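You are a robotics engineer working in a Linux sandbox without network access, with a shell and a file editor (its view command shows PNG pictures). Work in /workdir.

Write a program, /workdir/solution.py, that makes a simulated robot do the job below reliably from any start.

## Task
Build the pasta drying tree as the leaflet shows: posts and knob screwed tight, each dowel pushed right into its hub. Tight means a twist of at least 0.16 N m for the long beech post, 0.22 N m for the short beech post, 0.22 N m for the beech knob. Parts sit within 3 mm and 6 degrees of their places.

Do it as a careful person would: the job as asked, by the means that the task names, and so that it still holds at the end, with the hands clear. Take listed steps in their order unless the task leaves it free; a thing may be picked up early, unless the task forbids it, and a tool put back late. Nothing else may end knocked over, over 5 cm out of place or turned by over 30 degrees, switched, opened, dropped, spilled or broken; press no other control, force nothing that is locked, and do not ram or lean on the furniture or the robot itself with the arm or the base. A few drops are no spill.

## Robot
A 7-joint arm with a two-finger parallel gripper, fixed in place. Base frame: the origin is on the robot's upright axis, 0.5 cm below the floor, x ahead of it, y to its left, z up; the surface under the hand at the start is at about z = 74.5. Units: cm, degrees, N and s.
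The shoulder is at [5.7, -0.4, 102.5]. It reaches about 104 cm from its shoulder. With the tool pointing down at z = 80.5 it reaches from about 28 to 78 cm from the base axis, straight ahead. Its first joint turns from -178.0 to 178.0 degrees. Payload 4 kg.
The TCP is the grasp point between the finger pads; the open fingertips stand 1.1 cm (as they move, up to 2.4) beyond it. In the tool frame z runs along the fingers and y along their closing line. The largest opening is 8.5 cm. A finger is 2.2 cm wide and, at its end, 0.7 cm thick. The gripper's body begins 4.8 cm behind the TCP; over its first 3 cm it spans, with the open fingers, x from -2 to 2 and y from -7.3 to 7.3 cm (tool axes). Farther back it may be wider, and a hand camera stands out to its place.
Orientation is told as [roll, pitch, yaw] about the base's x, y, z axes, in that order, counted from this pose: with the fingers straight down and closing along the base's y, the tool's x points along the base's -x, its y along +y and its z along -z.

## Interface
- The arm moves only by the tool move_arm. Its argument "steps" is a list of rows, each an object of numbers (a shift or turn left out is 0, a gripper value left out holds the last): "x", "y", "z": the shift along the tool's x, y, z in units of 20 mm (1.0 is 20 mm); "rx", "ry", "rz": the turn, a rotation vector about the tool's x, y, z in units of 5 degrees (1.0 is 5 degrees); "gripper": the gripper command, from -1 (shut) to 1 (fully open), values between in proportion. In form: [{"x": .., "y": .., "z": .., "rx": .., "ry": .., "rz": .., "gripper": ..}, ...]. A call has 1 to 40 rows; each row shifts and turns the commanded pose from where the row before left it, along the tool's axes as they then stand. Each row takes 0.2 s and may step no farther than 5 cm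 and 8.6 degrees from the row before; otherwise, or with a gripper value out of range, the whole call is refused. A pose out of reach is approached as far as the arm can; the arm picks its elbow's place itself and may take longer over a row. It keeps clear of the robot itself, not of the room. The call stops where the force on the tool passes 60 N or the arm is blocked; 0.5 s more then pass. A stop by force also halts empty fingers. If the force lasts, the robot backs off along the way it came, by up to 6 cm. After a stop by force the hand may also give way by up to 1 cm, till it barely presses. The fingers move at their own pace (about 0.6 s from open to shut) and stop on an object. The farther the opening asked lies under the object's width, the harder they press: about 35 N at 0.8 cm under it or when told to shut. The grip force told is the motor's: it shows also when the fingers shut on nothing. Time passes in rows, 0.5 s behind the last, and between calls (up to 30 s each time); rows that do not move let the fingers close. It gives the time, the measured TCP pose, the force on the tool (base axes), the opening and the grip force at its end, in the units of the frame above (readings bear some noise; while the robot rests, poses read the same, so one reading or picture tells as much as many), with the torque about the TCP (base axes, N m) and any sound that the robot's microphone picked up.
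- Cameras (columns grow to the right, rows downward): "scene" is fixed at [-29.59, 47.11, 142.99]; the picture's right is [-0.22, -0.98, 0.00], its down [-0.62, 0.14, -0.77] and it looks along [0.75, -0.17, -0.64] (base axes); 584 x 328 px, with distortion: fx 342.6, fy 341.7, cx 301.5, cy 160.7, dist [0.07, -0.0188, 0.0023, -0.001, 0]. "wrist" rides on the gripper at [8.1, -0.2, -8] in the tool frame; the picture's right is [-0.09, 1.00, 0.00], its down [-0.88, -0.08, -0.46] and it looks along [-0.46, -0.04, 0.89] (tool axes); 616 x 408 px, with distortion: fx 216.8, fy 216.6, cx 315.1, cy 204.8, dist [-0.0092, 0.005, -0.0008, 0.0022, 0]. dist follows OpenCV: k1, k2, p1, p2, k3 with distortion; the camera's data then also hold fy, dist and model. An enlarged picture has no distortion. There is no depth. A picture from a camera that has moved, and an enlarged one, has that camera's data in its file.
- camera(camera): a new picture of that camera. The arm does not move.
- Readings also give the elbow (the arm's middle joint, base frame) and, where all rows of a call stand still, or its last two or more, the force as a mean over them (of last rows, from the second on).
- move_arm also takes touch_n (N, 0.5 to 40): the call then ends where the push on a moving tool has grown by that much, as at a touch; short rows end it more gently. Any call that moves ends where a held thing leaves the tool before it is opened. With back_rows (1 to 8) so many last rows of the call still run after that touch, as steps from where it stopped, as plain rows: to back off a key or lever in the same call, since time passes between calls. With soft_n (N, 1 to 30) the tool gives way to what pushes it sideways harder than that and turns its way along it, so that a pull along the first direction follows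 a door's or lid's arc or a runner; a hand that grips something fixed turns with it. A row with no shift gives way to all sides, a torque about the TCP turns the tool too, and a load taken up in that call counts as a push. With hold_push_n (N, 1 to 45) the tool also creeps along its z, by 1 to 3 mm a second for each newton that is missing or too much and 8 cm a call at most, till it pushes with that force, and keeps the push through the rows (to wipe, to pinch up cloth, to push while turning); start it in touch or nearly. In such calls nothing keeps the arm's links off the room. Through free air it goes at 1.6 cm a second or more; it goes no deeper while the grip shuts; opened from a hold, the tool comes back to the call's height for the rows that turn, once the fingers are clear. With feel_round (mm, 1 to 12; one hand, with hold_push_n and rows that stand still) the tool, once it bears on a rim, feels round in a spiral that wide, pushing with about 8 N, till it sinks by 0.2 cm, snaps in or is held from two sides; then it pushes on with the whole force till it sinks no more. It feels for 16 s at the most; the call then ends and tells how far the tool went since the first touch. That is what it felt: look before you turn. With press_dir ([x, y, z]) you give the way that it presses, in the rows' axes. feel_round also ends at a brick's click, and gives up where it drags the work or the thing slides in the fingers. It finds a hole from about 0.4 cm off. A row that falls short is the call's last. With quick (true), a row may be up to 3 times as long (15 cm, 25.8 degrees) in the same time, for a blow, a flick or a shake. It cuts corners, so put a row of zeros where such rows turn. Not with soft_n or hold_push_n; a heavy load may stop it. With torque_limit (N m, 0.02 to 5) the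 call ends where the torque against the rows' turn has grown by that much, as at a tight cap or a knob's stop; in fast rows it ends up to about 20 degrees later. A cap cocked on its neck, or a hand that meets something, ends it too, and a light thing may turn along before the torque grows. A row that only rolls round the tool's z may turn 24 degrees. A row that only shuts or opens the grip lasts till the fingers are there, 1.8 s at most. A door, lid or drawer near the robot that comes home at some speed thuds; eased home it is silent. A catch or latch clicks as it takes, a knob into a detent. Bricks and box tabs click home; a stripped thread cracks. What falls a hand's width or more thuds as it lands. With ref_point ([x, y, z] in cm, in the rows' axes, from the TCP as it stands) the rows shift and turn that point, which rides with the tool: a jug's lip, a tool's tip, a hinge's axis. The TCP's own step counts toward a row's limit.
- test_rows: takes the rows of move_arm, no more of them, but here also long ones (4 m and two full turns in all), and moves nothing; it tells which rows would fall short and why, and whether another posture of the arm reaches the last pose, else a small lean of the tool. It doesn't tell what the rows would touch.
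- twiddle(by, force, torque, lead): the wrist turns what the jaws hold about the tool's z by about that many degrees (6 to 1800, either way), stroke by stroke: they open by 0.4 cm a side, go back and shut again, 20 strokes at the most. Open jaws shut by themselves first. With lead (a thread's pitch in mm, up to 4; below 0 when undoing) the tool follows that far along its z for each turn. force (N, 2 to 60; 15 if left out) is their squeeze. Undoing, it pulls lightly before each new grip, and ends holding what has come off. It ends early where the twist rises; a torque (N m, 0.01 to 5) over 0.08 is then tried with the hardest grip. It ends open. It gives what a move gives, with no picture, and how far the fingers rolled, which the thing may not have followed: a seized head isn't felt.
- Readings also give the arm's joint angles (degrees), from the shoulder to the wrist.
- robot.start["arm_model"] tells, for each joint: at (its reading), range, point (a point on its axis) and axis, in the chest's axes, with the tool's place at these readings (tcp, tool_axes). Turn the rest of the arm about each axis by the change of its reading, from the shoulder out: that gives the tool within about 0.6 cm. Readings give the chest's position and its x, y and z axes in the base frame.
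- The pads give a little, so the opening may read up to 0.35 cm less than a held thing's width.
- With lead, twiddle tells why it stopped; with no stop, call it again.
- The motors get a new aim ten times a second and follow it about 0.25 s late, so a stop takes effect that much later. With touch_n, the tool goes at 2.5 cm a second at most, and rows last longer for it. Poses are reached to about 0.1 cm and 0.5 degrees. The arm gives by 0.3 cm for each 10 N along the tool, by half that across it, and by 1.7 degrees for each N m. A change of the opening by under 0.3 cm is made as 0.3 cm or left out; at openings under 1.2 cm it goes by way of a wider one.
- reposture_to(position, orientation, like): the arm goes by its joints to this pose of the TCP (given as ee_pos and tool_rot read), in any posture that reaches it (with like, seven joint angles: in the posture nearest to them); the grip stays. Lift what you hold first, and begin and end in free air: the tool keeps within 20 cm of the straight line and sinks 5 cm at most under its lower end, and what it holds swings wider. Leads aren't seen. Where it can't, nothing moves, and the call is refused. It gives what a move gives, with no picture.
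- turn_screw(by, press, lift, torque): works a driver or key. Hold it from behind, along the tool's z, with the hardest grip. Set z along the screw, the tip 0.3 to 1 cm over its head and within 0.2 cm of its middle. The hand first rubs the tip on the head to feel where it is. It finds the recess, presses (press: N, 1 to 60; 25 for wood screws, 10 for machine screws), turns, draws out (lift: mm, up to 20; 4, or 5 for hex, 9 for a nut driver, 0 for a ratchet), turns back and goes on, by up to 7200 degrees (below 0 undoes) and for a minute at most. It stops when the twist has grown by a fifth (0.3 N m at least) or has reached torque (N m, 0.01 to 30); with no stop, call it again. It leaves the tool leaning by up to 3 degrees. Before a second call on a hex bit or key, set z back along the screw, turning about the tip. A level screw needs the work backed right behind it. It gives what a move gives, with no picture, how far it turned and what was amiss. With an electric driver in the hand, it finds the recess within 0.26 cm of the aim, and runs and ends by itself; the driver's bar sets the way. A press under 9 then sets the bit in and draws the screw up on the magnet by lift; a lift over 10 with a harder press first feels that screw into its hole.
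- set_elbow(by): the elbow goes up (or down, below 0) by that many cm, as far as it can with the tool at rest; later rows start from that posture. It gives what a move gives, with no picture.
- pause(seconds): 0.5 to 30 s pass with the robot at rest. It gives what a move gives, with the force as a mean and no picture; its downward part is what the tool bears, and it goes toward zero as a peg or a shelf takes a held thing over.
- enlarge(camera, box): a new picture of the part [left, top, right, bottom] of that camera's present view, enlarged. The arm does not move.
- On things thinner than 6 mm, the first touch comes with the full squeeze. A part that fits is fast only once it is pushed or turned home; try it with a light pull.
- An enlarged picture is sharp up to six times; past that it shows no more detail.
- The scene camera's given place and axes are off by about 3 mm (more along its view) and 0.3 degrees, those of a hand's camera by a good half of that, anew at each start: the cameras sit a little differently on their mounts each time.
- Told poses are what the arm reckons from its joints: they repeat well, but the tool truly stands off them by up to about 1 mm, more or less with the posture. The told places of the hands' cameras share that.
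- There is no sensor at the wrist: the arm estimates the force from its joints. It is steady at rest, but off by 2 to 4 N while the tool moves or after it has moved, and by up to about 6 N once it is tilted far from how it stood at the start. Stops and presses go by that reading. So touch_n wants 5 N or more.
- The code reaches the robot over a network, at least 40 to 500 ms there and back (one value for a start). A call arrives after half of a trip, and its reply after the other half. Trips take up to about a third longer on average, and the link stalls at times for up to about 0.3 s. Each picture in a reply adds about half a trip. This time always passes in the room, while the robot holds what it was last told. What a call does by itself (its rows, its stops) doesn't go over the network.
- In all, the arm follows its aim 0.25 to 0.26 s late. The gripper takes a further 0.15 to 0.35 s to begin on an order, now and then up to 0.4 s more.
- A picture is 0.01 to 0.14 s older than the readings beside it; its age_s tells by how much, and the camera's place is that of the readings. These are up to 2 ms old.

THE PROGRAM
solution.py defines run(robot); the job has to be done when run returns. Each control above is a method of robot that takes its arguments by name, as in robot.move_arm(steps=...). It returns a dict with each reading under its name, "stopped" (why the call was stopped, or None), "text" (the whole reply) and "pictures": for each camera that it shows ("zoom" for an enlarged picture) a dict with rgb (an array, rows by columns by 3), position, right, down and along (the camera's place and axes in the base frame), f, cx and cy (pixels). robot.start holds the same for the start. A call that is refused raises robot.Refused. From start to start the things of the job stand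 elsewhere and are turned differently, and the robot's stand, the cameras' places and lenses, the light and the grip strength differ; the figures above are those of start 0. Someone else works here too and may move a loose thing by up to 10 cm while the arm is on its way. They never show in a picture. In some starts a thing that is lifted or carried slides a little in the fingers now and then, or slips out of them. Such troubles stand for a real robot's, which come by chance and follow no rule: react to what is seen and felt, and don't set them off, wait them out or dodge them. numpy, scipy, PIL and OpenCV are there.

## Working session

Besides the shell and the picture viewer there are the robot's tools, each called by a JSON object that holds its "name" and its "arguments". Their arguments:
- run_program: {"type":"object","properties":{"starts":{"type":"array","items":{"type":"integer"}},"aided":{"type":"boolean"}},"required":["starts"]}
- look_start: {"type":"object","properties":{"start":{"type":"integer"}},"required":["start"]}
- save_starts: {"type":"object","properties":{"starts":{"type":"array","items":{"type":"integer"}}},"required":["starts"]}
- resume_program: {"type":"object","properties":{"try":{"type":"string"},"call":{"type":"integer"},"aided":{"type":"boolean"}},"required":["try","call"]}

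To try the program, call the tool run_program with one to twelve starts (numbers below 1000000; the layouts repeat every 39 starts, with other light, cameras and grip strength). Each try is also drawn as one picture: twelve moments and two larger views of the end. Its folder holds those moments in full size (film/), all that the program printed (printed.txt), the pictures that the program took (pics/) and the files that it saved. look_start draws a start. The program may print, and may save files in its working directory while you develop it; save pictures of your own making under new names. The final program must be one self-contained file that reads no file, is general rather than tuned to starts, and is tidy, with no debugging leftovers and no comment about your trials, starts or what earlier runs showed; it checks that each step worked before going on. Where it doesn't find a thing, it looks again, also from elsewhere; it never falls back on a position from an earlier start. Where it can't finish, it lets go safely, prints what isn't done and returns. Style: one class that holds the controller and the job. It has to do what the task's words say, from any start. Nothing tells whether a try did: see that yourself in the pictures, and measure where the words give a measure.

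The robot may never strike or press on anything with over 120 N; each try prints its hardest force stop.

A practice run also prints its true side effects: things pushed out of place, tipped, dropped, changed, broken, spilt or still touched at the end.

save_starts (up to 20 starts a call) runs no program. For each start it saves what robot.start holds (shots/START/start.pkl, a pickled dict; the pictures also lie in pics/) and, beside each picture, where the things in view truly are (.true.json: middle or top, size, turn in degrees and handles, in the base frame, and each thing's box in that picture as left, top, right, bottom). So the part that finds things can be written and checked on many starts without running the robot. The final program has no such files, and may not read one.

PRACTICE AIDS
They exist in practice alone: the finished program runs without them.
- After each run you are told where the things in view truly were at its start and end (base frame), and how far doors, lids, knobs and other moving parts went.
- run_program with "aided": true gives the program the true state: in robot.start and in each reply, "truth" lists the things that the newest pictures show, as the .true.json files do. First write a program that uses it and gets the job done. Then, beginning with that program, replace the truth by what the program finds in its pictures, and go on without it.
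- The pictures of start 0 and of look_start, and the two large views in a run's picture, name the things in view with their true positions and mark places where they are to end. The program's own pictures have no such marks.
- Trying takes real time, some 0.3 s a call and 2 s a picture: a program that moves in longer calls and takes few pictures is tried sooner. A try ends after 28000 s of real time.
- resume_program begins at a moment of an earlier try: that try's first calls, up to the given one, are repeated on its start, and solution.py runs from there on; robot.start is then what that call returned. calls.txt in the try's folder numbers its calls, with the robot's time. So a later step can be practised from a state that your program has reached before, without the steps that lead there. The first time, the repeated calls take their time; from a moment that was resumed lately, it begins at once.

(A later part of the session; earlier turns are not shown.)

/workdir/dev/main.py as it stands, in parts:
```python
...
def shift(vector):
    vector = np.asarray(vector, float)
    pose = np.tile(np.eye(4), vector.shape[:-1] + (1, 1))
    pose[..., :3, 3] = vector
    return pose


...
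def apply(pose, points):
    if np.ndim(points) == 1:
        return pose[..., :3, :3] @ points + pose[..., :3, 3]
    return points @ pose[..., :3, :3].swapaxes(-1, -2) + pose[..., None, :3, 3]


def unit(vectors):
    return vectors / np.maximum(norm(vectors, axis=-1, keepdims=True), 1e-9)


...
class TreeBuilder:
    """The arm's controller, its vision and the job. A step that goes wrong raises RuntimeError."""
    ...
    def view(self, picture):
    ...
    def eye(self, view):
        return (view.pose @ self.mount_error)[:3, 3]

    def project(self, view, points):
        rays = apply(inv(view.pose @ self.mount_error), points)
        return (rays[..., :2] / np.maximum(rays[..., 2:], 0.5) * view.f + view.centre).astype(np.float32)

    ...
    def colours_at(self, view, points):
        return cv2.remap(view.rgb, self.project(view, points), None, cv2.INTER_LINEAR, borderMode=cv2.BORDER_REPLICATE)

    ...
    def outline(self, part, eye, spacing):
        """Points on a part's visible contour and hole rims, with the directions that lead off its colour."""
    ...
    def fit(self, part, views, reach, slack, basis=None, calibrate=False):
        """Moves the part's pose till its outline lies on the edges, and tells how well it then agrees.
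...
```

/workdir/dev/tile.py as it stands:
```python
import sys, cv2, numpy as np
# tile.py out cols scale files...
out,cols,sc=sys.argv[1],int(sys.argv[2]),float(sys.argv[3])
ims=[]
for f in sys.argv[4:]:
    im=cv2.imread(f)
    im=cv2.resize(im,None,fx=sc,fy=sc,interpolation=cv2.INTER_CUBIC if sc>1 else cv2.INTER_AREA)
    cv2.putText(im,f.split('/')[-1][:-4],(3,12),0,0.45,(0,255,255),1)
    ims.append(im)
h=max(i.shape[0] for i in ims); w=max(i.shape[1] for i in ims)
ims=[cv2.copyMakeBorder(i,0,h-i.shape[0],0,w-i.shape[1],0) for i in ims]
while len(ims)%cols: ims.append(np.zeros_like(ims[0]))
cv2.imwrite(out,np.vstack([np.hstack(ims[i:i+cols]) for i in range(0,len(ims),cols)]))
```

View /workdir/start0/pics/000_scene.png

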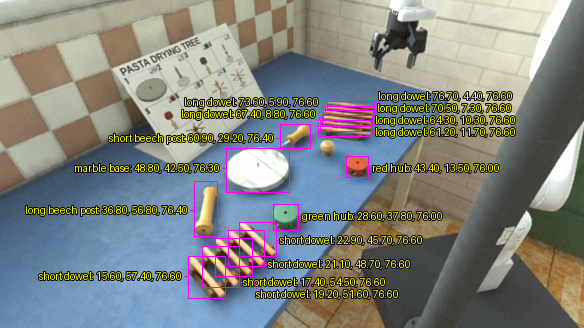

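```bash
cd /workdir && python dev/t1.py 1 4 && python - <<'E'
import pickle,glob
import numpy as np
for f in sorted(glob.glob('runs/01[89]*/c1.pkl')):
    st,log=pickle.load(open(f,'rb'))
    tr=st['truth']+[t for _,r,_ in log for t in r['truth']]
    d={t['name']:t for t in tr}
    print(f[5:16],[ (k[:7],d[k]['size'],d[k]['foot_top_z']) for k in ('marble base','red hub','long dowel') if k in d])
E
```

```text
1 base 0.96 [-0.09 -0.03  0.52] S 1.023/1.035 [-0.13 -0.01  0.18] [ 0.12  0.1  -0.06] [-0.03 -0.06]
    16 gh 0.99 !0.5|k 0.98 up1.0|ld 0.79 !0.6|ld 0.73 !0.6|ld 0.73 !0.6|ld 0.67 !0.6|ld 0.65 !0.6|ld 0.62 !0.6|lp 0.97 !0.5|rh 0.96 !0.5|sd 0.75 !0.5|sd 0.67 !0.5|sd 0.67 !0.5|sd 0.65 !0.5|sd 0.64 !0.6|sp 0.96 !0.5 8s
4 base 0.97 [-0.04 -0.06  0.32] S 0.940/0.947 [0.11 0.12 0.18] [-0.07  0.08  0.02] [-0.01  0.01]
    16 gh 0.98 !0.3|k 0.97 up1.0|ld 0.77 !0.3|ld 0.70 !0.3|ld 0.68 !0.4|ld 0.67 !0.4|ld 0.66 !0.4|ld 0.66 !0.3|lp 0.97|rh 0.94 !0.4|sd 0.73|sd 0.68|sd 0.67|sd 0.66|sd 0.63 !0.3|sp 0.80 !0.4 7s
018_start0/ [('marble ', [18.2, 18.2, 3.6], [74.5, 78.2]), ('red hub', [6.2, 6.3, 3.0], [74.5, 77.5]), ('long do', [1.3, 1.3, 17.7], [75.9, 77.4])]
019_start1/ [('marble ', [17.6, 17.6, 3.5], [74.9, 78.5]), ('red hub', [6.0, 6.1, 2.9], [74.9, 77.8]), ('long do', [1.2, 1.2, 17.1], [76.3, 77.7])]
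019_start12 [('marble ', [17.2, 17.2, 3.4], [73.3, 76.7]), ('red hub', [5.9, 6.0, 2.8], [73.3, 76.1]), ('long do', [1.2, 1.2, 16.7], [74.6, 76.0])]
019_start18 [('marble ', [18.2, 18.2, 3.6], [74.8, 78.5]), ('red hub', [6.2, 6.3, 3.0], [74.9, 77.8]), ('long do', [1.3, 1.3, 17.6], [76.2, 77.7])]
019_start2/ [('marble ', [15.8, 15.8, 3.2], [74.9, 78.1]), ('red hub', [5.4, 5.5, 2.6], [74.9, 77.5]), ('long do', [1.1, 1.1, 15.3], [76.1, 77.4])]
019_start24 [('marble ', [17.2, 17.2, 3.4], [74.7, 78.1]), ('red hub', [5.9, 6.0, 2.8], [74.7, 77.5]), ('long do', [1.2, 1.2, 16.7], [76.0, 77.4])]
019_start3/ [('marble ', [17.6, 17.6, 3.5], [74.0, 77.5]), ('red hub', [6.0, 6.1, 2.9], [74.0, 76.9]), ('long do', [1.2, 1.2, 17.1], [75.3, 76.8])]
019_start30 [('marble ', [15.8, 15.8, 3.2], [73.1, 76.2]), ('red hub', [5.4, 5.5, 2.6], [73.1, 75.7]), ('long do', [1.1, 1.1, 15.4], [74.3, 75.6])]
019_start33 [('marble ', [16.6, 16.6, 3.3], [73.0, 76.3]), ('red hub', [5.7, 5.8, 2.7], [73.0, 75.8]), ('long do', [1.2, 1.2, 16.1], [74.3, 75.7])]
019_start4/ [('marble ', [16.1, 16.1, 3.2], [74.1, 77.3]), ('red hub', [5.5, 5.6, 2.7], [74.1, 76.7]), ('long do', [1.1, 1.1, 15.7], [75.3, 76.6])]
019_start47 [('marble ', [17.2, 17.2, 3.4], [73.4, 76.8]), ('red hub', [5.9, 6.0, 2.8], [73.4, 76.2]), ('long do', [1.2, 1.2, 16.7], [74.7, 76.1])]
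019_start7/ [('marble ', [16.6, 16.6, 3.3], [73.2, 76.5]), ('red hub', [5.7, 5.8, 2.7], [73.2, 76.0]), ('long do', [1.2, 1.2, 16.1], [74.5, 75.8])]
```

View /workdir/view/a.png

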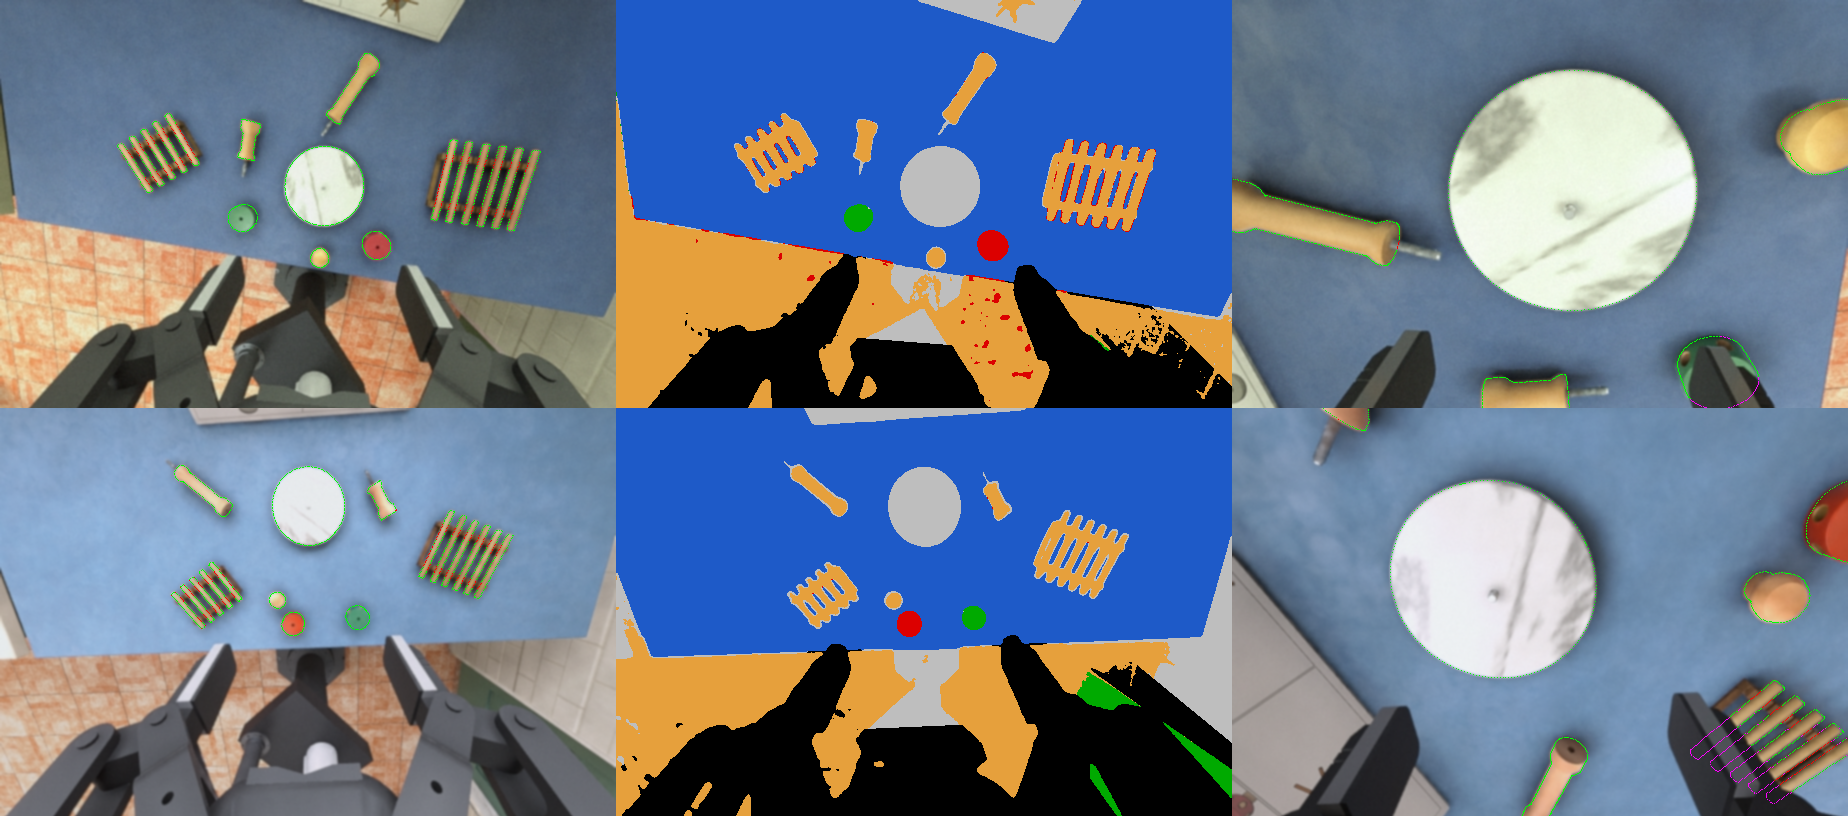

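```bash
cd /workdir && cat > dev/t2.py <<'E'
import sys
sys.path.insert(0,'dev')
from t1 import *
A=[]
for f in sorted(glob.glob('runs/01[89]*/c1.pkl')):
    k=f.split('/')[1].split('start')[1]
    st,log=pickle.load(open(f,'rb'));b=TreeBuilder(Record(start=st))
    P=lambda tag:[b.view(r['pictures']['zoom']) for t,r,_ in log if t==tag]
    tr=st['truth']+[t for _,r,_ in log for t in r['truth']];tb=[t for t in tr if 'base' in t['name']][0]
    b.scale=tb['size'][0]/17;T=shift([*tb['centre'][:2],tb['centre'][2]-1.7*b.scale])
    v=P('survey')[2];pts=apply(T,np.array([[(x,y,2.2) for x in range(-5,6)] for y in range(-5,6)],float));c=b.colours_at(v,pts).reshape(-1,3);c=c[c.max(1)<=max(245,np.percentile(c.max(1),15))]
    b.neutral=np.median(np.log((c[:,::2]+8)/(c[:,1:2]+8)),0)
    o=[];cs=[];es=[]
    for v in P('survey')+P('cal'):
        base=Record(kind='base',pose=T,holes=0)
        b.fit(base,[v],1,[1,1,2,0,0,0]); o.append(base.pose[2,3]-T[2,3]);cs.append(apply(base.pose,2.1*b.scale*Z));es.append(b.eye(v))
    def tri(idx):
        M=sum(np.eye(3)-np.outer(unit(cs[i]-es[i]),unit(cs[i]-es[i])) for i in idx)
        return np.linalg.solve(M,sum((np.eye(3)-np.outer(unit(cs[i]-es[i]),unit(cs[i]-es[i])))@es[i] for i in idx))[2]-2.1*b.scale-T[2,3]
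    A.append(o+[tri([0,1,2]),tri([3,4,5])]);print(k,np.array(A[-1]),v.f,P('survey')[0].f,b.lens['f'])
print(np.mean(A,0),np.std(A,0))
E
python dev/t2.py
```

```text
0 [-0.28 -0.2   0.01 -0.01 -0.01  0.01  0.24  0.74] 368.0 217.0 216.8
1 [-0.09 -0.12  0.36  0.34  0.34  0.34  0.9   0.56] 360.5 214.2 209.5
12 [-1.32 -0.68 -0.16 -0.36 -0.37 -0.34  0.11 -0.67] 329.1 183.6 190.6
18 [-1.24 -0.39 -0.08  0.1   0.07  0.09  0.83  1.01] 367.6 207.6 220.5
2 [-0.91 -0.5  -0.17  0.03 -0.01  0.01  0.56  0.01] 337.0 187.8 201.1
24 [-1.15 -0.55 -0.31 -0.39 -0.4  -0.39 -0.09 -0.42] 379.5 210.3 223.7
3 [-0.56 -2.25 -0.38 -0.08 -0.13 -0.13  0.09 -0.01] 445.2 223.5 266.5
30 [-0.91 -0.91 -0.38 -0.29 -0.37 -0.33  0.12  0.59] 361.1 212.7 211.4
33 [-1.19 -1.69 -0.56 -0.16 -0.23 -0.19 -0.13 -0.91] 405.8 218.6 239.2
4 [-0.33 -0.25  0.24  0.21  0.2   0.19  0.39 -0.36] 341.8 201.2 201.7
47 [-2.43 -0.42 -0.34 -0.31 -0.3  -0.28  0.16  0.13] 432.2 211.6 261.2
7 [-0.43 -0.04 -0.6  -0.39 -0.39 -0.41  0.42 -0.96] 290.9 171.9 177.3
[-0.9  -0.67 -0.2  -0.11 -0.13 -0.12  0.3  -0.02] [0.61 0.64 0.28 0.24 0.24 0.23 0.32 0.63]
```

```bash
cd /workdir && cat > dev/t3.py <<'E'
import sys
sys.path.insert(0,'dev')
from t1 import *
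A=[]
for f in sorted(glob.glob('runs/01[89]*/c1.pkl')):
    st,log=pickle.load(open(f,'rb'));b=TreeBuilder(Record(start=st))
    P=lambda tag:[b.view(r['pictures']['zoom']) for t,r,_ in log if t==tag]
    tr=st['truth']+[t for _,r,_ in log for t in r['truth']];tb=[t for t in tr if 'base' in t['name']][0]
    b.scale=tb['size'][0]/17;T=shift([*tb['centre'][:2],tb['centre'][2]-1.7*b.scale])
    v=P('survey')[0];c=b.project(v,T[:3,3]).astype(int)
    im=cv2.resize(cv2.getRectSubPix(v.rgb[...,::-1].astype(np.uint8).copy(),(101,101),(float(c[0]),float(c[1]))),None,fx=2.5,fy=2.5,interpolation=cv2.INTER_CUBIC)
    p,_=b.outline(Record(kind='base',pose=T,holes=0),b.eye(v),1.5)
    for x,y in (b.project(v,p)-c+50.5)*2.5: cv2.circle(im,(int(x),int(y)),0,(0,0,255))
    A.append(im)
cv2.imwrite('view/a.png',np.vstack([np.hstack(A[:6]),np.hstack(A[6:])]))
E
python dev/t3.py
```

```text
(no output)
```

View /workdir/view/a.png

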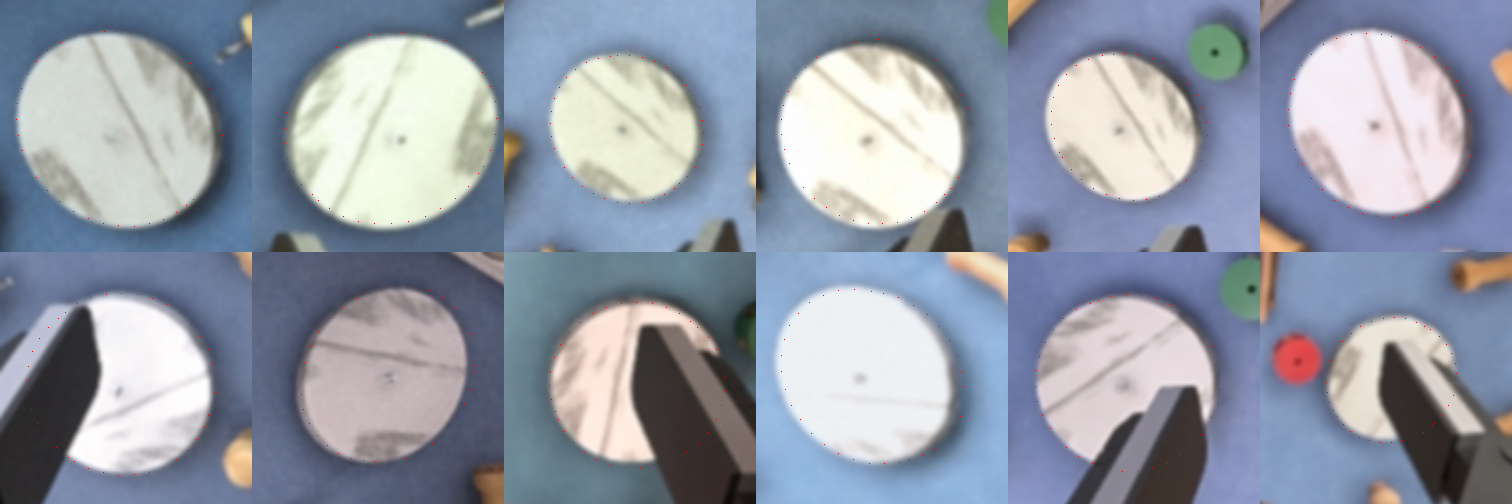

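```bash
cd /workdir && python dev/tile.py view/a.png 2 1 runs/010_start5/pics/081_zoom.png runs/013_start5/pics/242_zoom.png; ls runs/015_start5/pics | grep wrist | tail -5; ls runs/016_start5/pics | grep wrist | tail -3; grep -h -i "twist\|twiddle" runs/01[14]_start5/printed.txt | cut -c1-420 | tail -5
```

```text
225_wrist.json
225_wrist.png
226_wrist.json
226_wrist.png
twiddle t 490.8 p [51.67, -4.5, 103.92] [0.2, 0.0, 35.2] F [-1.5, 0.2, -0.6] M [-0.06, -0.21, -0.07] w 5.73 0.1 q [  25   25   48   82  -19   81 -122]  ['mean force: [-1.5, 0.21, -0.36]', 'fingers rolled: 360.0', 'strokes: 3'] 
twiddle t 518.5 p [51.68, -4.47, 103.98] [0.1, -0.5, 116.2] F [-1.0, 1.3, -0.7] M [-0.25, -0.09, 0.01] w 5.75 0.0 q [ 11  22  25  82 -10  79 -49] the twist at the wrist rose to the torque asked for ['mean force: [-0.99, 1.15, -0.59]', 'fingers rolled: 142.0', 'strokes: 3', 'stopped: the twist at the wrist rose to the torque asked for'] 
```

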